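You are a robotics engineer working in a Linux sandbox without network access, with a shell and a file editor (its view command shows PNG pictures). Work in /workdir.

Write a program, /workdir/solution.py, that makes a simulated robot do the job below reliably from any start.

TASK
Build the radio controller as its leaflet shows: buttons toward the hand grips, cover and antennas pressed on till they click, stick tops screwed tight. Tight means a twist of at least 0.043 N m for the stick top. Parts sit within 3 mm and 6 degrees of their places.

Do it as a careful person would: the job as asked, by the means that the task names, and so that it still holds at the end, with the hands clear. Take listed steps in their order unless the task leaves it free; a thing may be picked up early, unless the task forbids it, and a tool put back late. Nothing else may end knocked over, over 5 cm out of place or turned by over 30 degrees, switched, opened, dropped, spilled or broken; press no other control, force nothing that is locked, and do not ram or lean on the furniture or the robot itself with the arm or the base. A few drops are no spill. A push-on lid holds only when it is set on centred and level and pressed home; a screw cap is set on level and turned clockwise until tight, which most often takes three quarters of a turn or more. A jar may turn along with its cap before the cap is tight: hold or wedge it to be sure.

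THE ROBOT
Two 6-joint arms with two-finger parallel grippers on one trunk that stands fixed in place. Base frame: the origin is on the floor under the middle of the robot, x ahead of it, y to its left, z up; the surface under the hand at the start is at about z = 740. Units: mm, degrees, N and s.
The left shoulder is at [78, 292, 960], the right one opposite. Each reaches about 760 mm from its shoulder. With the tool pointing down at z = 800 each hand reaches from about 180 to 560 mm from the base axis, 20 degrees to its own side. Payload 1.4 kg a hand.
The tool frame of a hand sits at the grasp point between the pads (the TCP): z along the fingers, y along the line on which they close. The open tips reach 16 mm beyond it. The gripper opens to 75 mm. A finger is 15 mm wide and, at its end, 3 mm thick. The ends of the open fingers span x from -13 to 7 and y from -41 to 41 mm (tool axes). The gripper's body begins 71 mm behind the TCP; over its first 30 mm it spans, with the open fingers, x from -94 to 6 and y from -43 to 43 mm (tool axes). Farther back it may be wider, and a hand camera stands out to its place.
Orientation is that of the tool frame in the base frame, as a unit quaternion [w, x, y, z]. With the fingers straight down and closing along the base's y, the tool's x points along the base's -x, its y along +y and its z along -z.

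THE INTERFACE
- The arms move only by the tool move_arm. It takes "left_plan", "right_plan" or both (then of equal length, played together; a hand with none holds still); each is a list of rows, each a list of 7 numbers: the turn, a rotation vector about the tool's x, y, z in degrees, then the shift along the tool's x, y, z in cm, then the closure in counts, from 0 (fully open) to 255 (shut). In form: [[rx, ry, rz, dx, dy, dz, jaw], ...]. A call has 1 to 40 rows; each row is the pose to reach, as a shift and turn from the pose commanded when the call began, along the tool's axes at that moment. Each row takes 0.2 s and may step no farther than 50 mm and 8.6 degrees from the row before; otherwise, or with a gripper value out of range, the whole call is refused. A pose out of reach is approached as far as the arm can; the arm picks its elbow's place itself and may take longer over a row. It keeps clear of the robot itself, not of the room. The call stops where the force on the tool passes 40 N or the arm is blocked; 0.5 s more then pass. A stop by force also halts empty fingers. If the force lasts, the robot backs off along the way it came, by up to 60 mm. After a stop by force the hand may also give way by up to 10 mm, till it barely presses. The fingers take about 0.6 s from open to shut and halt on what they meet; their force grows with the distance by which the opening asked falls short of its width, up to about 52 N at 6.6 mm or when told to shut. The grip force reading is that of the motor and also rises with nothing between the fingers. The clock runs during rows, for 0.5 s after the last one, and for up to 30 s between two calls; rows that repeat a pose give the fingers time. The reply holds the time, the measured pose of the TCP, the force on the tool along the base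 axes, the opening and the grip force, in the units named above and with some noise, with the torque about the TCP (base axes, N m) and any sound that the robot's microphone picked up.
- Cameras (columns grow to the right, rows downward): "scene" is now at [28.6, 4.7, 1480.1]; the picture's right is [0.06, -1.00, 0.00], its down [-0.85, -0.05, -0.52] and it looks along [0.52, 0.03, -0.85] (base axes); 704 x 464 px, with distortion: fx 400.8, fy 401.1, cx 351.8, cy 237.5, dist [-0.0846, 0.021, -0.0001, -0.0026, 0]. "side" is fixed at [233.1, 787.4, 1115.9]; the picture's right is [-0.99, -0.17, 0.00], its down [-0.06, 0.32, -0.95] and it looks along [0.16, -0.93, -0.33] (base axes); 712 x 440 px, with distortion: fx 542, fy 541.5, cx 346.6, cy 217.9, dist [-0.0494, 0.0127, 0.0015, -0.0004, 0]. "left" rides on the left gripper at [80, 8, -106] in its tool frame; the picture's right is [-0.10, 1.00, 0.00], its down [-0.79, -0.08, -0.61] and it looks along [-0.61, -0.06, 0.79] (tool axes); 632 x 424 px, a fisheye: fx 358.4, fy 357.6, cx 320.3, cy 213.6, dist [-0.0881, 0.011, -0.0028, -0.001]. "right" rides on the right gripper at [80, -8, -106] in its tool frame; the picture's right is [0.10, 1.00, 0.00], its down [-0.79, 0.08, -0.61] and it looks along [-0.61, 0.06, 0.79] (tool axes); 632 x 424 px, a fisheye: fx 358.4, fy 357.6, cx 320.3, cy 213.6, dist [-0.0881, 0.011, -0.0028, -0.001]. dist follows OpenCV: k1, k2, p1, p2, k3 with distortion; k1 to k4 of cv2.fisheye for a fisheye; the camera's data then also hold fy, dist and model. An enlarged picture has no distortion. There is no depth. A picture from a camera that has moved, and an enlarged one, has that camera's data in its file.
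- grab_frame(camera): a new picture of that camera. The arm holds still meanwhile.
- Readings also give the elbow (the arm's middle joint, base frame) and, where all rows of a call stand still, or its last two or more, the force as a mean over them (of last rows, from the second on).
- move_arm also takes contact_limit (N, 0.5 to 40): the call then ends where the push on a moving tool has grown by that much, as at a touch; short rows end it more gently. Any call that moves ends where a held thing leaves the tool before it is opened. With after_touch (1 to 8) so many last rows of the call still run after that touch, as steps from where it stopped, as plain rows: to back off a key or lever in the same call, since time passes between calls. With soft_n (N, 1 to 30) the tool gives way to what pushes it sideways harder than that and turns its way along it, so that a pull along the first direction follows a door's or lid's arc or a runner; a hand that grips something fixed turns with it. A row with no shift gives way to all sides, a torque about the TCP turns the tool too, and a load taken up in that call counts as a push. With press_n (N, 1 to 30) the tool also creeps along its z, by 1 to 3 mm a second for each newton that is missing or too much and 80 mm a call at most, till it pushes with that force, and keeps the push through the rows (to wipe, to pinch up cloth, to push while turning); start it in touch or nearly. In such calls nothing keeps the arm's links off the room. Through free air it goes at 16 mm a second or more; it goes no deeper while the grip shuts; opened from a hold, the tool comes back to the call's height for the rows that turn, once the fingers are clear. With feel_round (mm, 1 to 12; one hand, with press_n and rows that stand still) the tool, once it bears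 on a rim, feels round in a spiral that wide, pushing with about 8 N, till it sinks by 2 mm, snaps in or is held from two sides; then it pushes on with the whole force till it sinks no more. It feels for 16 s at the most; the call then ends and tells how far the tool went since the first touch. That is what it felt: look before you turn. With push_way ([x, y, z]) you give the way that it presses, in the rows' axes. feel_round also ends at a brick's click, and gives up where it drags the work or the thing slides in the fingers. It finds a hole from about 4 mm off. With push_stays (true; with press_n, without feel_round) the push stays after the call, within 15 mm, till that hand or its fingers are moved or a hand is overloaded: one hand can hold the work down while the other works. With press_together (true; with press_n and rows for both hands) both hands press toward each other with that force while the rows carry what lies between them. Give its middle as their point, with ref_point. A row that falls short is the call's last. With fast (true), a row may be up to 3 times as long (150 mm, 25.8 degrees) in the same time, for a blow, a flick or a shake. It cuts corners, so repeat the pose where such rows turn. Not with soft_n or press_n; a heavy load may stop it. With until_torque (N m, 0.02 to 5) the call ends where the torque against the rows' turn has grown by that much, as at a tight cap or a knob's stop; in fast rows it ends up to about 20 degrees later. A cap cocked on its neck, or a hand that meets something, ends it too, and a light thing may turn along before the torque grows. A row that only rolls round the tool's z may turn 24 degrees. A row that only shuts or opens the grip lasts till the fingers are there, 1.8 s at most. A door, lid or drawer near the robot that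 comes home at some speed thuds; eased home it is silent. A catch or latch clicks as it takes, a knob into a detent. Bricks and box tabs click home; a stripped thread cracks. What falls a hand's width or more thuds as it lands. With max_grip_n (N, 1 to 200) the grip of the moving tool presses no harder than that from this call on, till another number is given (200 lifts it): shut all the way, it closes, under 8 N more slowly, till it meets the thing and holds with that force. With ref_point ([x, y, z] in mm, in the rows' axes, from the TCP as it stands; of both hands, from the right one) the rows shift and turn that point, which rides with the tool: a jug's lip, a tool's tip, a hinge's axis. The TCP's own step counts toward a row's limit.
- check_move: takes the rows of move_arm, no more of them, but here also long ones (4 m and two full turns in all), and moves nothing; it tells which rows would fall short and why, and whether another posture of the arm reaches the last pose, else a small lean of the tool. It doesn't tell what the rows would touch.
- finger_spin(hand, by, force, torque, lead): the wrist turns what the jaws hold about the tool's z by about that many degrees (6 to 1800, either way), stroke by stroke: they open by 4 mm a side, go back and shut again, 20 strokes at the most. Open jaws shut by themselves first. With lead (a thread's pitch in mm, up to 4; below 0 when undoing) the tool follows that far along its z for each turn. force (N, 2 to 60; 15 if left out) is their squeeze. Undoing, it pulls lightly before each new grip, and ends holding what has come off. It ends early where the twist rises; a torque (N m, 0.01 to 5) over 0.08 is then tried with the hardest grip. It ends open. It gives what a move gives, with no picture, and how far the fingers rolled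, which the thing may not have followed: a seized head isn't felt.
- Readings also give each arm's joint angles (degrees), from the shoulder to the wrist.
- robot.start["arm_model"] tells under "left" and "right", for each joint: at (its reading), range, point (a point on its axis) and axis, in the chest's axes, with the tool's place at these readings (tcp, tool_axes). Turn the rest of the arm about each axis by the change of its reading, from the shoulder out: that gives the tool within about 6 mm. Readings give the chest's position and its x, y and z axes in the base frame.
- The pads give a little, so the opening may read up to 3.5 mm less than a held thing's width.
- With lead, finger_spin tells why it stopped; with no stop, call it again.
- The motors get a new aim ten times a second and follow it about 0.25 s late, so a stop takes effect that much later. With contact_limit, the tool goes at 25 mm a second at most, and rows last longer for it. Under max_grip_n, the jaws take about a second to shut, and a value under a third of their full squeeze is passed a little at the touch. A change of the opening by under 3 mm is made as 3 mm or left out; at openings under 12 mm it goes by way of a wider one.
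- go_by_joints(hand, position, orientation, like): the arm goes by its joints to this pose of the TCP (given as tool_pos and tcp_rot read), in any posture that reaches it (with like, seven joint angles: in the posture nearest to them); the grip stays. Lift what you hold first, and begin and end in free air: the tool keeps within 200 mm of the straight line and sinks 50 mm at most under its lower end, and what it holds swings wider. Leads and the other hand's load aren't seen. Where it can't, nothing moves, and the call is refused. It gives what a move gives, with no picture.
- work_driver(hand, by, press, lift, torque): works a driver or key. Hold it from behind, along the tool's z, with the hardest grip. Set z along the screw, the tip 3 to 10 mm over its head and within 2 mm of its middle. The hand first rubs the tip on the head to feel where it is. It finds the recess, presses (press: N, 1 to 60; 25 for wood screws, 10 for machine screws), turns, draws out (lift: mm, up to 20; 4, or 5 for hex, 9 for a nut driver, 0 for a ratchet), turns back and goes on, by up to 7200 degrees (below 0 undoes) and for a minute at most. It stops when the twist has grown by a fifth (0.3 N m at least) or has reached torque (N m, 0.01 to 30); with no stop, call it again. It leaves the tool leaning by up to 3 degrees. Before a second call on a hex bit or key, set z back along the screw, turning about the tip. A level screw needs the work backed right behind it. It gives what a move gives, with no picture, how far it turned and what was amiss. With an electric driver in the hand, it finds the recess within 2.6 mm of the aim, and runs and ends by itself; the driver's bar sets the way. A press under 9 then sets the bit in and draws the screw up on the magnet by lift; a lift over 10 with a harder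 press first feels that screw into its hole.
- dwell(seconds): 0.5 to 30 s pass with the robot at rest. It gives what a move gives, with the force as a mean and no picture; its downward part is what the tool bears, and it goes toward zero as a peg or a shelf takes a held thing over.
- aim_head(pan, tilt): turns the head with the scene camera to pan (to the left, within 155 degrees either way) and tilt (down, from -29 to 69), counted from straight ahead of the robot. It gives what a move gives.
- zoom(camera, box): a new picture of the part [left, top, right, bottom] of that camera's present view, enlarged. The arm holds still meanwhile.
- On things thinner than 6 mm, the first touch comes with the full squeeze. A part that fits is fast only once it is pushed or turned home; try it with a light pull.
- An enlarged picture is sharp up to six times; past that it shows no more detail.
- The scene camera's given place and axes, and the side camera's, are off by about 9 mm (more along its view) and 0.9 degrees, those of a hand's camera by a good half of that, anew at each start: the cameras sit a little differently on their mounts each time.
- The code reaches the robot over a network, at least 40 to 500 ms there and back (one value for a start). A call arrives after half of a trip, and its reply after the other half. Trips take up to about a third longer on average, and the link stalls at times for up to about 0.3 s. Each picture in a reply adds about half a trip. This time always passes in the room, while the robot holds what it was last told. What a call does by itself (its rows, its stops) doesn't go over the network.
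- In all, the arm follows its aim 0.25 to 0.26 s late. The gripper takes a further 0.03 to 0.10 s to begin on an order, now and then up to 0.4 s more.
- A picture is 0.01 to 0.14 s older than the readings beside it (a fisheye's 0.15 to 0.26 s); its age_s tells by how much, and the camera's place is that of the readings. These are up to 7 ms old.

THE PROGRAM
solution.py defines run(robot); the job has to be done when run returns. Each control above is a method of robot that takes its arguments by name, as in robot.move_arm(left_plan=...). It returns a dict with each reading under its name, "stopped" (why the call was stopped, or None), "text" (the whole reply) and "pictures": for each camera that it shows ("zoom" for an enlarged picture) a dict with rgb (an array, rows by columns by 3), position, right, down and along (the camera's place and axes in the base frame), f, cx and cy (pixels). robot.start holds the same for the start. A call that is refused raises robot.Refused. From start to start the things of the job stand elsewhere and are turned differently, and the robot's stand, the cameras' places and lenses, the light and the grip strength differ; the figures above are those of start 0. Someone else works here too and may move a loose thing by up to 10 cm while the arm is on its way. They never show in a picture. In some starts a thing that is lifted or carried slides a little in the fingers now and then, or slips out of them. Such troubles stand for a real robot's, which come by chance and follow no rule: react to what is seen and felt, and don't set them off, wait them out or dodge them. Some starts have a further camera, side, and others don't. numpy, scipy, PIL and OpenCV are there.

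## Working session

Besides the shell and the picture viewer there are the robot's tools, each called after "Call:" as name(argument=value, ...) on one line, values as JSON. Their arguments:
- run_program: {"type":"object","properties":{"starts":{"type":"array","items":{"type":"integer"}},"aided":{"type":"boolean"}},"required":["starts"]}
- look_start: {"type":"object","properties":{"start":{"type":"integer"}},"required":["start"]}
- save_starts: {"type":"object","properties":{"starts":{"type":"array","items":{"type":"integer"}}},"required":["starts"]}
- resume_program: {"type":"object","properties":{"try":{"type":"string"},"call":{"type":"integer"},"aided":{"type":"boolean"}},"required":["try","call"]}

Start 0 reads:
t: 0.0
left_tool_pos: [282.4, 178.6, 1002.3]
left_tcp_rot: [0.001, 0.0, 1.0, -0.003]
left_force: [0.0, 1.1, -0.1]
left_moment: [0.01, -0.02, 0.01]
left_finger_gap: 75.0
left_grip_force: 0.1
left_joint angles: [24.3, 4.3, 0.0, 95.0, 80.3, 89.7, 24.3]
left_elbow: [95.9, 283.1, 1223.0]
right_tool_pos: [313.6, -111.9, 991.0]
right_tcp_rot: [-0.002, -0.002, 1.0, 0.001]
right_force: [0.1, 0.1, 0.3]
right_moment: [0.0, 0.03, 0.01]
right_finger_gap: 75.0
right_grip_force: 0.1
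right_joint angles: [32.2, 17.9, 0.0, 81.4, 80.8, 89.8, 31.9]
right_elbow: [144.9, -246.0, 1210.9]
chest position: [-0.1, 0.1, 959.9]
chest axes: [[1.0, 0.0, 0.0], [0.0, 1.0, 0.0], [0.0, 0.0, 1.0]]
head pan, tilt: [3.6, 58.7]
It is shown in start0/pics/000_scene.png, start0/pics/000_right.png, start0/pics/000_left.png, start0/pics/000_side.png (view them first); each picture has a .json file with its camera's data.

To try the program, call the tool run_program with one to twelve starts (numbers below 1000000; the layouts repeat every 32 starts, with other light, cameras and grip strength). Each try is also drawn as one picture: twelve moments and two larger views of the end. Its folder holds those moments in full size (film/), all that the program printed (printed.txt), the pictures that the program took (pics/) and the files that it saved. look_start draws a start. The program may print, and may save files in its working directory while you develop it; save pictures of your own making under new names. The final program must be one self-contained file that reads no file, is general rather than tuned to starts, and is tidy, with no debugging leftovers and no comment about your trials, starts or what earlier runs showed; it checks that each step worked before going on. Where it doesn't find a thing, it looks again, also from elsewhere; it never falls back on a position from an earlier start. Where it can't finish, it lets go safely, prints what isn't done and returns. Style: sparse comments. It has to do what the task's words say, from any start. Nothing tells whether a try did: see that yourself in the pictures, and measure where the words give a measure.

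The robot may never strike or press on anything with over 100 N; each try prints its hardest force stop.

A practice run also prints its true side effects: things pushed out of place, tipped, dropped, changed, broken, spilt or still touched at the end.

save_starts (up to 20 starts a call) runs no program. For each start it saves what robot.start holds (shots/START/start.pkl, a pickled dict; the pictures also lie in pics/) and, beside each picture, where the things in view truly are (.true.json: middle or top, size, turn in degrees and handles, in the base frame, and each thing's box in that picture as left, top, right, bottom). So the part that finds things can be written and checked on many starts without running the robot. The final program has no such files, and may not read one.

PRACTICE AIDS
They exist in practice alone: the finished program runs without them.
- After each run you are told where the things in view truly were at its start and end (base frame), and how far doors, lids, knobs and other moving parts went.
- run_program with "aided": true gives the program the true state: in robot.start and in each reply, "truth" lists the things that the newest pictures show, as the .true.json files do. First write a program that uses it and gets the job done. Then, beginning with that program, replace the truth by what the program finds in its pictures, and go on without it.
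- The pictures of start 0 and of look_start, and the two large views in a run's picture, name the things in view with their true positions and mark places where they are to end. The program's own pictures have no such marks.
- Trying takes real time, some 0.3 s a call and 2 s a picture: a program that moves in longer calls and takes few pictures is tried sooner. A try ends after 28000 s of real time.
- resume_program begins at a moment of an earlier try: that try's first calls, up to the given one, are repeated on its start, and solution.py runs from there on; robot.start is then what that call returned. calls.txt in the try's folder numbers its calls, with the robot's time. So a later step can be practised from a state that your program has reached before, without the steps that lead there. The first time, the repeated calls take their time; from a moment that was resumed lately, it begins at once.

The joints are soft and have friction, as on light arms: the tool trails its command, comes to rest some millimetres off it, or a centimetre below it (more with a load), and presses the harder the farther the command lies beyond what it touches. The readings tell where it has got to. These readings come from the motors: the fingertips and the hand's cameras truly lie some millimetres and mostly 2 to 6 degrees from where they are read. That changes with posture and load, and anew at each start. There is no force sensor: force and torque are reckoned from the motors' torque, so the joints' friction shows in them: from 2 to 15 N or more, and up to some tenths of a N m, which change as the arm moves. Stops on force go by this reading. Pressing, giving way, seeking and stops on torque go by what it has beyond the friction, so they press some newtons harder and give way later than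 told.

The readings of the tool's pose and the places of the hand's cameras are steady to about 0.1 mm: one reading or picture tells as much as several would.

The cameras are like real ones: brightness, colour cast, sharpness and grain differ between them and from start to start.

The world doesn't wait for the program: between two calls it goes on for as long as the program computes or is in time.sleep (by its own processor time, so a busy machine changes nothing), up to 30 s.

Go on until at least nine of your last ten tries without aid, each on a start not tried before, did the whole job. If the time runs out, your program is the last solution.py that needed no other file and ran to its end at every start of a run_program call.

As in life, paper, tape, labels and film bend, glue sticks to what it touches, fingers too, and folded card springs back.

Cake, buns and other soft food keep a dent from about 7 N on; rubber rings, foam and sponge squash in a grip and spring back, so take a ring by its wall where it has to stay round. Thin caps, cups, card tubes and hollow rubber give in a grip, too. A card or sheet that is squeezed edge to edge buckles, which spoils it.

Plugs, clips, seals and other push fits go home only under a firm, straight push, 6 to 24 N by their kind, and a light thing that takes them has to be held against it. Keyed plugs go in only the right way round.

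```bash
cd /workdir; ls -laR . | head -50; for f in start0/pics/*.json; do echo $f; cat $f; echo; done; nproc; free -g
```

```text
.:
total 16
drwxr-xr-x  4 agent agent 4096 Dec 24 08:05 .
drwxr-xr-x 22 root  root  4096 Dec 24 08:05 ..
drwxr-xr-x  2 agent agent 4096 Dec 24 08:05 pics
drwxr-xr-x  3 agent agent 4096 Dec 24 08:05 start0

./pics:
total 8
drwxr-xr-x 2 agent agent 4096 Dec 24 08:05 .
drwxr-xr-x 4 agent agent 4096 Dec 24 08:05 ..

./start0:
total 12
drwxr-xr-x 3 agent agent 4096 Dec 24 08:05 .
drwxr-xr-x 4 agent agent 4096 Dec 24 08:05 ..
drwxr-xr-x 2 agent agent 4096 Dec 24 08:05 pics

./start0/pics:
total 1620
drwxr-xr-x 2 agent agent   4096 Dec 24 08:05 .
drwxr-xr-x 3 agent agent   4096 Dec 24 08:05 ..
-rw-r--r-- 1 agent agent    274 Jan  1  1970 000_left.json
-rw-r--r-- 1 agent agent 339435 Jan  1  1970 000_left.png
-rw-r--r-- 1 agent agent    271 Jan  1  1970 000_right.json
-rw-r--r-- 1 agent agent 343221 Jan  1  1970 000_right.png
-rw-r--r-- 1 agent agent    271 Jan  1  1970 000_scene.json
-rw-r--r-- 1 agent agent 532071 Jan  1  1970 000_scene.png
-rw-r--r-- 1 agent agent    275 Jan  1  1970 000_side.json
-rw-r--r-- 1 agent agent 417708 Jan  1  1970 000_side.png
start0/pics/000_left.json
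{"position": [203.4, 185.9, 1108.6], "right": [0.0967, 0.9953, -0.0056], "down": [0.7855, -0.0728, 0.6147], "along": [0.6113, -0.0639, -0.7888], "f": 358.4, "cx": 320.3, "cy": 213.6, "fy": 357.6, "dist": [-0.0881, 0.011, -0.0028, -0.001], "model": "fisheye", "age_s": 0.222}
start0/pics/000_right.json
{"position": [234.6, -120.4, 1097.2], "right": [-0.1027, 0.9947, 0.0034], "down": [0.7884, 0.0793, 0.61], "along": [0.6065, 0.0654, -0.7924], "f": 358.4, "cx": 320.3, "cy": 213.6, "fy": 357.6, "dist": [-0.0881, 0.011, -0.0028, -0.001], "model": "fisheye", "age_s": 0.211}
start0/pics/000_scene.json
{"position": [28.6, 4.7, 1480.1], "right": [0.0631, -0.998, 0.0], "down": [-0.8529, -0.0539, -0.5193], "along": [0.5183, 0.0328, -0.8546], "f": 400.8, "cx": 351.8, "cy": 237.5, "fy": 401.1, "dist": [-0.0846, 0.021, -0.0001, -0.0026, 0], "model": "radial", "age_s": 0.029}
start0/pics/000_side.json
{"position": [233.1, 787.4, 1115.9], "right": [-0.9853, -0.1705, 0.0], "down": [-0.0557, 0.3215, -0.9453], "along": [0.1612, -0.9314, -0.3263], "f": 542.0, "cx": 346.6, "cy": 217.9, "fy": 541.5, "dist": [-0.0494, 0.0127, 0.0015, -0.0004, 0], "model": "radial", "age_s": 0.06}
2
               total        used        free      shared  buff/cache   available
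Mem:               3           0           3           0           0           3
Swap:              0           0           0
```

View /workdir/start0/pics/000_scene.png

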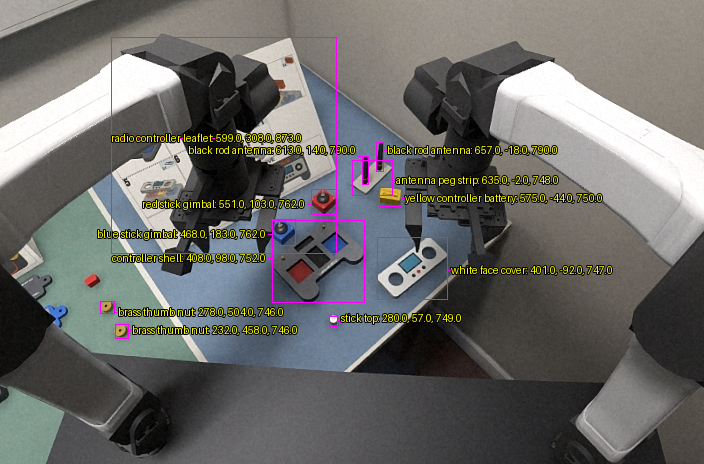

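View /workdir/start0/pics/000_right.png

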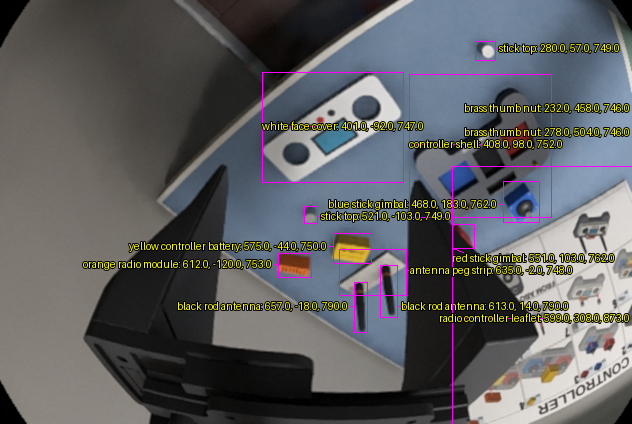

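View /workdir/start0/pics/000_left.png

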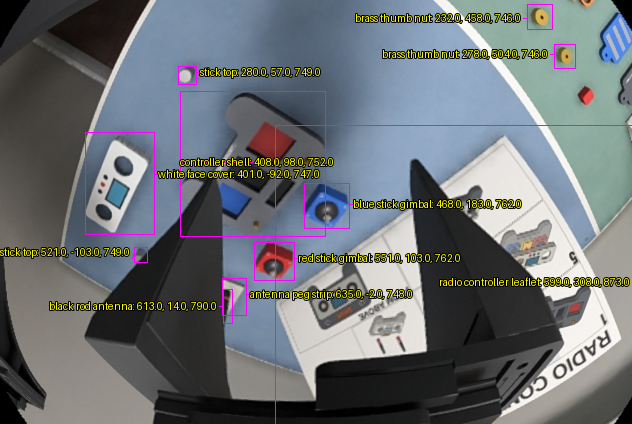

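View /workdir/start0/pics/000_side.png

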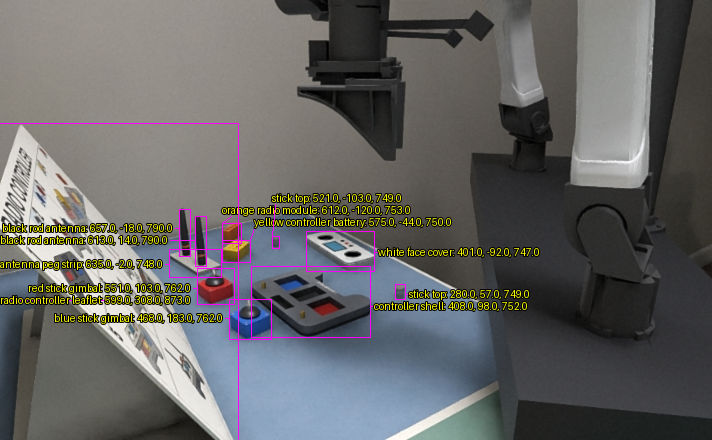

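Call:
save_starts(starts=[0,1,2,3,4,5,6,7,8,9,10,11,12,13,14,15,16,17,18,19])

```text
shots/0: start.pkl, pics/000_scene.true.json, pics/000_right.true.json, pics/000_left.true.json, pics/000_side.true.json
shots/1: start.pkl, pics/000_scene.true.json, pics/000_right.true.json, pics/000_left.true.json, pics/000_side.true.json
shots/2: start.pkl, pics/000_scene.true.json, pics/000_right.true.json, pics/000_left.true.json, pics/000_side.true.json
shots/3: start.pkl, pics/000_scene.true.json, pics/000_right.true.json, pics/000_left.true.json, pics/000_side.true.json
shots/4: start.pkl, pics/000_scene.true.json, pics/000_right.true.json, pics/000_left.true.json, pics/000_side.true.json
shots/5: start.pkl, pics/000_scene.true.json, pics/000_right.true.json, pics/000_left.true.json, pics/000_side.true.json
shots/6: start.pkl, pics/000_scene.true.json, pics/000_right.true.json, pics/000_left.true.json, pics/000_side.true.json
shots/7: start.pkl, pics/000_scene.true.json, pics/000_right.true.json, pics/000_left.true.json, pics/000_side.true.json
shots/8: start.pkl, pics/000_scene.true.json, pics/000_right.true.json, pics/000_left.true.json, pics/000_side.true.json
shots/9: start.pkl, pics/000_scene.true.json, pics/000_right.true.json, pics/000_left.true.json, pics/000_side.true.json
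shots/10: start.pkl, pics/000_scene.true.json, pics/000_right.true.json, pics/000_left.true.json, pics/000_side.true.json
shots/11: start.pkl, pics/000_scene.true.json, pics/000_right.true.json, pics/000_left.true.json, pics/000_side.true.json
shots/12: start.pkl, pics/000_scene.true.json, pics/000_right.true.json, pics/000_left.true.json, pics/000_side.true.json
shots/13: start.pkl, pics/000_scene.true.json, pics/000_right.true.json, pics/000_left.true.json, pics/000_side.true.json
shots/14: start.pkl, pics/000_scene.true.json, pics/000_right.true.json, pics/000_left.true.json, pics/000_side.true.json
shots/15: start.pkl, pics/000_scene.true.json, pics/000_right.true.json, pics/000_left.true.json, pics/000_side.true.json
shots/16: start.pkl, pics/000_scene.true.json, pics/000_right.true.json, pics/000_left.true.json, pics/000_side.true.json
shots/17: start.pkl, pics/000_scene.true.json, pics/000_right.true.json, pics/000_left.true.json, pics/000_side.true.json
shots/18: start.pkl, pics/000_scene.true.json, pics/000_right.true.json, pics/000_left.true.json, pics/000_side.true.json
shots/19: start.pkl, pics/000_scene.true.json, pics/000_right.true.json, pics/000_left.true.json, pics/000_side.true.json
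```

Call:
save_starts(starts=[20,21,22,23,24,25,26,27,28,29,30,31])

```text
shots/20: start.pkl, pics/000_scene.true.json, pics/000_right.true.json, pics/000_left.true.json, pics/000_side.true.json
shots/21: start.pkl, pics/000_scene.true.json, pics/000_right.true.json, pics/000_left.true.json, pics/000_side.true.json
shots/22: start.pkl, pics/000_scene.true.json, pics/000_right.true.json, pics/000_left.true.json, pics/000_side.true.json
shots/23: start.pkl, pics/000_scene.true.json, pics/000_right.true.json, pics/000_left.true.json, pics/000_side.true.json
shots/24: start.pkl, pics/000_scene.true.json, pics/000_right.true.json, pics/000_left.true.json, pics/000_side.true.json
shots/25: start.pkl, pics/000_scene.true.json, pics/000_right.true.json, pics/000_left.true.json, pics/000_side.true.json
shots/26: start.pkl, pics/000_scene.true.json, pics/000_right.true.json, pics/000_left.true.json, pics/000_side.true.json
shots/27: start.pkl, pics/000_scene.true.json, pics/000_right.true.json, pics/000_left.true.json, pics/000_side.true.json
shots/28: start.pkl, pics/000_scene.true.json, pics/000_right.true.json, pics/000_left.true.json, pics/000_side.true.json
shots/29: start.pkl, pics/000_scene.true.json, pics/000_right.true.json, pics/000_left.true.json, pics/000_side.true.json
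shots/30: start.pkl, pics/000_scene.true.json, pics/000_right.true.json, pics/000_left.true.json, pics/000_side.true.json
shots/31: start.pkl, pics/000_scene.true.json, pics/000_right.true.json, pics/000_left.true.json, pics/000_side.true.json
```

```bash
cd /workdir; ls -R shots/0; cat shots/0/pics/000_right.true.json; python3 -c "
import pickle
s=pickle.load(open('shots/0/start.pkl','rb'))
for k,v in s.items():
    if k=='pictures':
        for c,p in v.items(): print(c,{a:(b.shape if a=='rgb' else b) for a,b in p.items()})
    else: print(k,repr(v))
"; python3 -c "import cv2,scipy,numpy;print(cv2.__version__,scipy.__version__,numpy.__version__)"; pip list 2>/dev/null; which gcc g++ cc
```

```text
shots/0:
pics
start.pkl

shots/0/pics:
000_left.json
000_left.png
000_left.true.json
000_right.json
000_right.png
000_right.true.json
000_scene.json
000_scene.png
000_scene.true.json
000_side.json
000_side.png
000_side.true.json
{"time_s": 0.0, "things": [{"name": "controller shell", "centre": [408.0, 98.0, 752.0], "size": [160.0, 118.0, 25.0], "yaw": -43.0, "tilt": 0, "foot_top_z": [740.0, 765.0], "box": [409, 74, 551, 217]}, {"name": "red stick gimbal", "centre": [551.0, 103.0, 762.0], "size": [40.0, 40.0, 45.0], "yaw": -38.0, "tilt": 0, "foot_top_z": [740.0, 785.0], "box": [452, 224, 474, 248]}, {"name": "blue stick gimbal", "centre": [468.0, 183.0, 762.0], "size": [40.0, 40.0, 45.0], "yaw": -127.0, "tilt": 0, "foot_top_z": [740.0, 785.0], "box": [503, 181, 539, 222]}, {"name": "yellow controller battery", "centre": [575.0, -44.0, 750.0], "size": [30.0, 46.0, 21.0], "yaw": -7.0, "tilt": 0, "foot_top_z": [740.0, 761.0], "box": [333, 233, 371, 263]}, {"name": "orange radio module", "centre": [612.0, -120.0, 753.0], "size": [44.0, 14.0, 26.0], "yaw": 82.0, "tilt": 0, "foot_top_z":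 [740.0, 766.0], "box": [278, 253, 311, 277]}, {"name": "stick top", "centre": [521.0, -103.0, 749.0], "size": [15.0, 15.0, 17.0], "yaw": 122.0, "tilt": 0, "foot_top_z": [740.0, 757.0], "box": [304, 206, 317, 223]}, {"name": "stick top", "centre": [280.0, 57.0, 749.0], "size": [15.0, 15.0, 17.0], "yaw": -152.0, "tilt": 0, "foot_top_z": [740.0, 757.0], "box": [475, 41, 495, 60]}, {"name": "white face cover", "centre": [401.0, -92.0, 747.0], "size": [148.0, 58.0, 14.0], "yaw": -47.0, "tilt": 0, "foot_top_z": [740.0, 755.0], "box": [262, 72, 403, 182]}, {"name": "black rod antenna", "centre": [613.0, 14.0, 790.0], "size": [14.0, 14.0, 84.0], "yaw": -36.0, "tilt": 0, "foot_top_z": [748.0, 832.0], "box": [380, 265, 397, 317]}, {"name": "black rod antenna", "centre": [657.0, -18.0, 790.0], "size": [14.0, 14.0, 84.0], "yaw": -36.0, "tilt": 0, "foot_top_z": [748.0, 832.0], "box": [354, 282, 367, 332]}, {"name": "radio controller leaflet", "centre": [599.0, 308.0, 873.0], "size": [420.0, 193.0, 265.0], "yaw": -52.0, "tilt": 0, "foot_top_z": [740.0, 1005.0], "box": [452, 166, 671, 448]}, {"name": "brass thumb nut", "centre": [232.0, 458.0, 746.0], "size": [22.0, 22.0, 12.0], "yaw": -45.0, "tilt": 0, "foot_top_z": [740.0, 752.0], "box": [658, 98, 671, 118]}, {"name": "brass thumb nut", "centre": [278.0, 504.0, 746.0], "size": [22.0, 22.0, 12.0], "yaw": -45.0, "tilt": 0, "foot_top_z": [740.0, 752.0], "box": [662, 127, 672, 145]}, {"name": "antenna peg strip", "centre": [635.0, -2.0, 748.0], "size": [100.0, 44.0, 17.0], "yaw": -36.0, "tilt": 0, "foot_top_z": [740.0, 757.0], "box": [339, 249, 406, 295]}]}stopped None
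text 't: 0.0\nleft_tool_pos: [282.4, 178.6, 1002.3]\nleft_tcp_rot: [0.001, 0.0, 1.0, -0.003]\nleft_force: [0.0, 1.1, -0.1]\nleft_moment: [0.01, -0.02, 0.01]\nleft_finger_gap: 75.0\nleft_grip_force: 0.1\nleft_joint angles: [24.3, 4.3, 0.0, 95.0, 80.3, 89.7, 24.3]\nleft_elbow: [95.9, 283.1, 1223.0]\nright_tool_pos: [313.6, -111.9, 991.0]\nright_tcp_rot: [-0.002, -0.002, 1.0, 0.001]\nright_force: [0.1, 0.1, 0.3]\nright_moment: [0.0, 0.03, 0.01]\nright_finger_gap: 75.0\nright_grip_force: 0.1\nright_joint angles: [32.2, 17.9, 0.0, 81.4, 80.8, 89.8, 31.9]\nright_elbow: [144.9, -246.0, 1210.9]\nchest position: [-0.1, 0.1, 959.9]\nchest axes: [[1.0, 0.0, 0.0], [0.0, 1.0, 0.0], [0.0, 0.0, 1.0]]\nhead pan, tilt: [3.6, 58.7]'
t 0.0
left_tool_pos [282.4, 178.6, 1002.3]
left_tcp_rot [0.001, 0.0, 1.0, -0.003]
left_force [0.0, 1.1, -0.1]
left_moment [0.01, -0.02, 0.01]
left_finger_gap 75.0
left_grip_force 0.1
left_joint angles [24.3, 4.3, 0.0, 95.0, 80.3, 89.7, 24.3]
left_elbow [95.9, 283.1, 1223.0]
right_tool_pos [313.6, -111.9, 991.0]
right_tcp_rot [-0.002, -0.002, 1.0, 0.001]
right_force [0.1, 0.1, 0.3]
right_moment [0.0, 0.03, 0.01]
right_finger_gap 75.0
right_grip_force 0.1
right_joint angles [32.2, 17.9, 0.0, 81.4, 80.8, 89.8, 31.9]
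right_elbow [144.9, -246.0, 1210.9]
chest position [-0.1, 0.1, 959.9]
chest axes [[1.0, 0.0, 0.0], [0.0, 1.0, 0.0], [0.0, 0.0, 1.0]]
head pan, tilt [3.6, 58.7]
scene {'position': array([  28.6,    4.7, 1480.1]), 'right': array([ 0.0631, -0.998 ,  0.    ]), 'down': array([-0.8529, -0.0539, -0.5193]), 'along': array([ 0.5183,  0.0328, -0.8546]), 'f': 400.8, 'cx': 351.8, 'cy': 237.5, 'fy': 401.1, 'dist': array([-0.0846,  0.021 , -0.0001, -0.0026,  0.    ]), 'model': 'radial', 'age_s': 0.029, 'rgb': (464, 704, 3)}
right {'position': array([ 234.6, -120.4, 1097.2]), 'right': array([-0.1027,  0.9947,  0.0034]), 'down': array([0.7884, 0.0793, 0.61  ]), 'along': array([ 0.6065,  0.0654, -0.7924]), 'f': 358.4, 'cx': 320.3, 'cy': 213.6, 'fy': 357.6, 'dist': array([-0.0881,  0.011 , -0.0028, -0.001 ]), 'model': 'fisheye', 'age_s': 0.211, 'rgb': (424, 632, 3)}
left {'position': array([ 203.4,  185.9, 1108.6]), 'right': array([ 0.0967,  0.9953, -0.0056]), 'down': array([ 0.7855, -0.0728,  0.6147]), 'along': array([ 0.6113, -0.0639, -0.7888]), 'f': 358.4, 'cx': 320.3, 'cy': 213.6, 'fy': 357.6, 'dist': array([-0.0881,  0.011 , -0.0028, -0.001 ]), 'model': 'fisheye', 'age_s': 0.222, 'rgb': (424, 632, 3)}
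side {'position': array([ 233.1,  787.4, 1115.9]), 'right': array([-0.9853, -0.1705,  0.    ]), 'down': array([-0.0557,  0.3215, -0.9453]), 'along': array([ 0.1612, -0.9314, -0.3263]), 'f': 542.0, 'cx': 346.6, 'cy': 217.9, 'fy': 541.5, 'dist': array([-0.0494,  0.0127,  0.0015, -0.0004,  0.    ]), 'model': 'radial', 'age_s': 0.06, 'rgb': (440, 712, 3)}
arm_model {'left': {'at': [24.34, 4.35, 0.0, 95.02, 80.34, 89.72, 24.35], 'range': [[-148.0, 173.0], [-88.0, 118.0], [0.0, 0.0], [2.0, 175.0], [-88.0, 88.0], [2.0, 178.0], [-118.0, 118.0]], 'point': [[60.0, 300.0, -40.9], [78.2, 291.7, 0.0], [78.2, 291.7, 0.0], [96.4, 283.5, 263.2], [325.6, 179.8, 282.6], [361.9, 163.4, 208.8], [326.0, 179.5, 173.3]], 'axis': [[0.0, 0.0, -1.0], [0.4122, 0.9111, 0.0], [0.0, 0.0, 0.0], [0.4122, 0.9111, 0.0], [0.4122, 0.9111, 0.0], [0.9111, -0.4121, 0.0051], [-0.0026, 0.0065, 1.0]], 'slides': [False, False, False, False, False, False, False], 'tcp': [282.4, 178.6, 42.1], 'tool_axes': [[-1.0, -0.0001, -0.0026], [-0.0001, 1.0, -0.0065], [0.0026, -0.0065, -1.0]]}, 'right': {'at': [32.2, 17.86, 0.0, 81.36, 80.84, 89.79, 31.93], 'range': [[-148.0, 173.0], [-88.0, 118.0], [0.0, 0.0], [2.0, 175.0], [-88.0, 88.0], [2.0, 178.0], [-118.0, 118.0]], 'point': [[60.0, -300.0, -40.9], [76.9, -289.3, 0.0], [76.9, -289.3, 0.0], [145.4, -246.2, 251.3], [358.2, -112.2, 271.2], [391.6, -91.2, 197.2], [358.0, -112.2, 161.9]], 'axis': [[0.0, 0.0, 1.0], [-0.5329, 0.8462, 0.0], [0.0, 0.0, 0.0], [-0.5329, 0.8462, 0.0], [-0.5329, 0.8462, 0.0], [-0.8462, -0.5329, 0.0012], [-0.0029, 0.0024, -1.0]], 'slides': [False, False, False, False, False, False, False], 'tcp': [313.7, -112.0, 31.1], 'tool_axes': [[-1.0, -0.0047, 0.0029], [-0.0047, 1.0, 0.0025], [-0.0029, 0.0024, -1.0]]}}
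4.12.0 1.16.1 2.3.5which: no gcc in (/usr/local/sbin:/usr/local/bin:/usr/sbin:/usr/bin:/sbin:/bin)
which: no g++ in (/usr/local/sbin:/usr/local/bin:/usr/sbin:/usr/bin:/sbin:/bin)
which: no cc in (/usr/local/sbin:/usr/local/bin:/usr/sbin:/usr/bin:/sbin:/bin)
```

```bash
cd /workdir; mkdir -p dev view; cat > dev/mont.py <<'E'
import sys,cv2,numpy as np
def mont(files,out,cols=3,scale=1.0,labels=True):
    ims=[cv2.imread(f) if isinstance(f,str) else f for f in files]
    ims=[cv2.resize(i,None,fx=scale,fy=scale,interpolation=cv2.INTER_AREA if scale<1 else cv2.INTER_CUBIC) for i in ims]
    h=max(i.shape[0] for i in ims);w=max(i.shape[1] for i in ims)
    rows=(len(ims)+cols-1)//cols
    M=np.zeros((h*rows,w*cols,3),np.uint8)
    for k,i in enumerate(ims):
        if labels and isinstance(files[k],str): cv2.putText(i,files[k][-34:],(3,12),0,0.4,(0,255,255),1)
        M[k//cols*h:k//cols*h+i.shape[0],k%cols*w:k%cols*w+i.shape[1]]=i
    cv2.imwrite(out,M)
if __name__=='__main__':
    mont(sys.argv[4:],sys.argv[1],int(sys.argv[2]),float(sys.argv[3]))
E
python3 dev/mont.py view/m0.png 3 0.9 $(for i in 0 1 2 3 4 5 6 7 8 9 10 11; do echo shots/$i/pics/000_scene.png; done)
python3 - <<'E'
import json,glob,pickle
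for s in range(32):
    T={}
    for f in glob.glob(f'/workdir/shots/{s}/pics/*.true.json'):
        for t in json.load(open(f))['things']:
            T[(t['name'],tuple(t['centre']))]=t
    st=pickle.load(open(f'/workdir/shots/{s}/start.pkl','rb'))
    print(s,st['chest position'],list(st['pictures']))
    if s<6:
      for k,t in sorted(T.items()):
        print('   ',t['name'],t['centre'],t['size'],t['yaw'],t['foot_top_z'])
E
```

```text
0 [-0.1, 0.1, 959.9] ['scene', 'right', 'left', 'side']
    antenna peg strip [635.0, -2.0, 748.0] [100.0, 44.0, 17.0] -36.0 [740.0, 757.0]
    black rod antenna [613.0, 14.0, 790.0] [14.0, 14.0, 84.0] -36.0 [748.0, 832.0]
    black rod antenna [657.0, -18.0, 790.0] [14.0, 14.0, 84.0] -36.0 [748.0, 832.0]
    blue stick gimbal [468.0, 183.0, 762.0] [40.0, 40.0, 45.0] -127.0 [740.0, 785.0]
    brass thumb nut [232.0, 458.0, 746.0] [22.0, 22.0, 12.0] -45.0 [740.0, 752.0]
    brass thumb nut [278.0, 504.0, 746.0] [22.0, 22.0, 12.0] -45.0 [740.0, 752.0]
    controller shell [408.0, 98.0, 752.0] [160.0, 118.0, 25.0] -43.0 [740.0, 765.0]
    orange radio module [612.0, -120.0, 753.0] [44.0, 14.0, 26.0] 82.0 [740.0, 766.0]
    radio controller leaflet [599.0, 308.0, 873.0] [420.0, 193.0, 265.0] -52.0 [740.0, 1005.0]
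    red stick gimbal [551.0, 103.0, 762.0] [40.0, 40.0, 45.0] -38.0 [740.0, 785.0]
    stick top [280.0, 57.0, 749.0] [15.0, 15.0, 17.0] -152.0 [740.0, 757.0]
    stick top [521.0, -103.0, 749.0] [15.0, 15.0, 17.0] 122.0 [740.0, 757.0]
    white face cover [401.0, -92.0, 747.0] [148.0, 58.0, 14.0] -47.0 [740.0, 755.0]
    yellow controller battery [575.0, -44.0, 750.0] [30.0, 46.0, 21.0] -7.0 [740.0, 761.0]
1 [-0.0, 0.1, 960.0] ['scene', 'right', 'left', 'side']
    antenna peg strip [377.0, -325.0, 748.0] [100.0, 44.0, 17.0] -110.0 [740.0, 757.0]
    black rod antenna [368.0, -350.0, 790.0] [14.0, 14.0, 84.0] -110.0 [748.0, 832.0]
    black rod antenna [387.0, -299.0, 790.0] [14.0, 14.0, 84.0] -110.0 [748.0, 832.0]
    blue stick gimbal [231.0, 36.0, 762.0] [40.0, 40.0, 45.0] 163.0 [740.0, 785.0]
    brass thumb nut [488.0, 260.0, 746.0] [22.0, 22.0, 12.0] -90.0 [740.0, 752.0]
    brass thumb nut [553.0, 260.0, 746.0] [22.0, 22.0, 12.0] -90.0 [740.0, 752.0]
    controller shell [335.0, -127.0, 752.0] [160.0, 118.0, 25.0] -87.0 [740.0, 765.0]
    orange radio module [241.0, -385.0, 753.0] [44.0, 14.0, 26.0] 110.0 [740.0, 766.0]
    radio controller leaflet [584.0, -126.0, 873.0] [420.0, 193.0, 265.0] -91.0 [740.0, 1005.0]
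    red stick gimbal [306.0, 60.0, 762.0] [40.0, 40.0, 45.0] -21.0 [740.0, 785.0]
    stick top [207.0, -36.0, 749.0] [15.0, 15.0, 17.0] -121.0 [740.0, 757.0]
    stick top [434.0, -189.0, 749.0] [15.0, 15.0, 17.0] -12.0 [740.0, 757.0]
    white face cover [223.0, -165.0, 747.0] [148.0, 58.0, 14.0] -90.0 [740.0, 755.0]
    yellow controller battery [241.0, -296.0, 750.0] [30.0, 46.0, 21.0] -153.0 [740.0, 761.0]
2 [-0.0, 0.1, 960.1] ['scene', 'right', 'left', 'side']
    antenna peg strip [527.0, 45.0, 748.0] [100.0, 44.0, 17.0] -45.0 [740.0, 757.0]
    black rod antenna [508.0, 64.0, 790.0] [14.0, 14.0, 84.0] -45.0 [748.0, 832.0]
    black rod antenna [546.0, 26.0, 790.0] [14.0, 14.0, 84.0] -45.0 [748.0, 832.0]
    blue stick gimbal [196.0, 226.0, 762.0] [40.0, 40.0, 45.0] -28.0 [740.0, 785.0]
    brass thumb nut [161.0, 529.0, 746.0] [22.0, 22.0, 12.0] -45.0 [740.0, 752.0]
    controller shell [382.0, 137.0, 752.0] [160.0, 118.0, 25.0] -70.0 [740.0, 765.0]
    orange radio module [593.0, 86.0, 753.0] [44.0, 14.0, 26.0] 123.0 [740.0, 766.0]
    radio controller leaflet [571.0, 346.0, 873.0] [420.0, 193.0, 265.0] -35.0 [740.0, 1005.0]
    red stick gimbal [183.0, 129.0, 762.0] [40.0, 40.0, 45.0] -53.0 [740.0, 785.0]
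    stick top [414.0, -15.0, 749.0] [15.0, 15.0, 17.0] 177.0 [740.0, 757.0]
    stick top [489.0, -62.0, 749.0] [15.0, 15.0, 17.0] -64.0 [740.0, 757.0]
    white face cover [286.0, 30.0, 747.0] [148.0, 58.0, 14.0] -48.0 [740.0, 754.0]
    yellow controller battery [415.0, -112.0, 750.0] [30.0, 46.0, 21.0] -76.0 [740.0, 761.0]
3 [0.1, 0.0, 959.9] ['scene', 'right', 'left', 'side']
    antenna peg strip [488.0, -5.0, 748.0] [100.0, 44.0, 17.0] -42.0 [740.0, 757.0]
    black rod antenna [468.0, 14.0, 790.0] [14.0, 14.0, 84.0] -42.0 [748.0, 832.0]
    black rod antenna [508.0, -23.0, 790.0] [14.0, 14.0, 84.0] -42.0 [748.0, 832.0]
    blue stick gimbal [419.0, 216.0, 762.0] [40.0, 40.0, 45.0] 36.0 [740.0, 785.0]
    brass thumb nut [196.0, 494.0, 746.0] [22.0, 22.0, 12.0] -45.0 [740.0, 752.0]
    brass thumb nut [242.0, 540.0, 746.0] [22.0, 22.0, 12.0] -45.0 [740.0, 752.0]
    controller shell [312.0, 99.0, 752.0] [160.0, 118.0, 25.0] 83.0 [740.0, 765.0]
    orange radio module [386.0, -73.0, 753.0] [44.0, 14.0, 26.0] -152.0 [740.0, 766.0]
    radio controller leaflet [641.0, 248.0, 873.0] [420.0, 193.0, 265.0] -44.0 [740.0, 1005.0]
    red dust cap [295.0, 593.0, 747.0] [23.0, 16.0, 14.0] -45.0 [740.0, 754.0]
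    red stick gimbal [243.0, 298.0, 762.0] [40.0, 40.0, 45.0] -163.0 [740.0, 785.0]
    stick top [481.0, -71.0, 749.0] [15.0, 15.0, 17.0] -149.0 [740.0, 757.0]
    stick top [510.0, 138.0, 749.0] [15.0, 15.0, 17.0] 44.0 [740.0, 757.0]
    white face cover [470.0, -184.0, 747.0] [148.0, 58.0, 14.0] -52.0 [740.0, 754.0]
    yellow controller battery [561.0, -88.0, 750.0] [30.0, 46.0, 21.0] -100.0 [740.0, 761.0]
4 [0.1, 0.1, 960.0] ['scene', 'right', 'left', 'side']
    antenna peg strip [535.0, 12.0, 748.0] [100.0, 44.0, 17.0] -36.0 [740.0, 757.0]
    black rod antenna [513.0, 28.0, 790.0] [14.0, 14.0, 84.0] -36.0 [748.0, 832.0]
    black rod antenna [557.0, -3.0, 790.0] [14.0, 14.0, 84.0] -36.0 [748.0, 832.0]
    blue stick gimbal [240.0, 348.0, 762.0] [40.0, 40.0, 45.0] 24.0 [740.0, 785.0]
    brass thumb nut [196.0, 494.0, 746.0] [22.0, 22.0, 12.0] -45.0 [740.0, 752.0]
    brass thumb nut [242.0, 540.0, 746.0] [22.0, 22.0, 12.0] -45.0 [740.0, 752.0]
    controller shell [382.0, 143.0, 752.0] [160.0, 118.0, 25.0] 99.0 [740.0, 765.0]
    orange radio module [494.0, -56.0, 753.0] [44.0, 14.0, 26.0] -50.0 [740.0, 766.0]
    radio controller leaflet [573.0, 330.0, 873.0] [420.0, 193.0, 265.0] -47.0 [740.0, 1005.0]
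    red dust cap [295.0, 593.0, 747.0] [23.0, 16.0, 14.0] -45.0 [740.0, 754.0]
    red stick gimbal [220.0, 202.0, 762.0] [40.0, 40.0, 45.0] 139.0 [740.0, 785.0]
    stick top [398.0, -77.0, 749.0] [15.0, 15.0, 17.0] 74.0 [740.0, 757.0]
    stick top [478.0, -98.0, 749.0] [15.0, 15.0, 17.0] 131.0 [740.0, 757.0]
    white face cover [234.0, 63.0, 747.0] [148.0, 58.0, 14.0] -35.0 [740.0, 755.0]
    yellow controller battery [617.0, 62.0, 750.0] [30.0, 46.0, 21.0] -76.0 [740.0, 761.0]
5 [0.0, 0.1, 960.1] ['scene', 'right', 'left', 'side']
    antenna peg strip [605.0, -31.0, 748.0] [100.0, 44.0, 17.0] -54.0 [740.0, 757.0]
    black rod antenna [589.0, -9.0, 790.0] [14.0, 14.0, 84.0] -54.0 [748.0, 832.0]
    black rod antenna [621.0, -53.0, 790.0] [14.0, 14.0, 84.0] -54.0 [748.0, 832.0]
    blue stick gimbal [394.0, 245.0, 762.0] [40.0, 40.0, 45.0] 172.0 [740.0, 785.0]
    brass thumb nut [267.0, 423.0, 746.0] [22.0, 22.0, 12.0] -45.0 [740.0, 752.0]
    brass thumb nut [313.0, 469.0, 746.0] [22.0, 22.0, 12.0] -45.0 [740.0, 752.0]
    controller shell [450.0, 53.0, 752.0] [160.0, 118.0, 25.0] -71.0 [740.0, 765.0]
    orange radio module [645.0, -201.0, 753.0] [44.0, 14.0, 26.0] -122.0 [740.0, 766.0]
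    radio controller leaflet [702.0, 129.0, 873.0] [420.0, 193.0, 265.0] -48.0 [740.0, 1005.0]
    red stick gimbal [296.0, 251.0, 762.0] [40.0, 40.0, 45.0] -101.0 [740.0, 785.0]
    stick top [299.0, -27.0, 749.0] [15.0, 15.0, 17.0] 71.0 [740.0, 757.0]
    stick top [689.0, -86.0, 749.0] [15.0, 15.0, 17.0] 145.0 [740.0, 757.0]
    white face cover [530.0, -157.0, 747.0] [148.0, 58.0, 14.0] 145.0 [740.0, 754.0]
    yellow controller battery [297.0, 148.0, 750.0] [30.0, 46.0, 21.0] -152.0 [740.0, 761.0]
6 [-0.0, -0.0, 959.9] ['scene', 'right', 'left', 'side']
7 [-0.0, -0.1, 960.0] ['scene', 'right', 'left', 'side']
8 [-0.1, -0.0, 959.9] ['scene', 'right', 'left', 'side']
9 [-0.1, -0.0, 960.1] ['scene', 'right', 'left', 'side']
10 [-0.0, -0.0, 960.3] ['scene', 'right', 'left', 'side']
11 [-0.1, -0.1, 960.0] ['scene', 'right', 'left', 'side']
12 [-0.1, 0.1, 960.2] ['scene', 'right', 'left', 'side']
13 [0.1, -0.0, 960.1] ['scene', 'right', 'left', 'side']
14 [0.2, 0.2, 960.0] ['scene', 'right', 'left', 'side']
15 [-0.2, -0.2, 960.0] ['scene', 'right', 'left', 'side']
16 [0.1, -0.0, 960.1] ['scene', 'right', 'left', 'side']
17 [-0.0, 0.1, 959.8] ['scene', 'right', 'left', 'side']
18 [-0.1, -0.1, 960.0] ['scene', 'right', 'left', 'side']
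19 [-0.1, 0.0, 960.0] ['scene', 'right', 'left', 'side']
20 [0.1, 0.1, 959.9] ['scene', 'right', 'left', 'side']
21 [0.0, 0.0, 959.9] ['scene', 'right', 'left', 'side']
22 [-0.1, 0.1, 959.9] ['scene', 'right', 'left', 'side']
23 [0.0, 0.0, 960.1] ['scene', 'right', 'left', 'side']
24 [-0.1, -0.0, 960.1] ['scene', 'right', 'left', 'side']
25 [-0.0, -0.1, 960.1] ['scene', 'right', 'left', 'side']
26 [0.0, -0.0, 960.1] ['scene', 'right', 'left', 'side']
27 [0.0, 0.2, 960.0] ['scene', 'right', 'left', 'side']
28 [0.0, -0.1, 959.9] ['scene', 'right', 'left', 'side']
29 [-0.0, -0.1, 960.3] ['scene', 'right', 'left', 'side']
30 [0.1, -0.1, 960.0] ['scene', 'right', 'left', 'side']
31 [0.0, -0.1, 960.0] ['scene', 'right', 'left', 'side']
```

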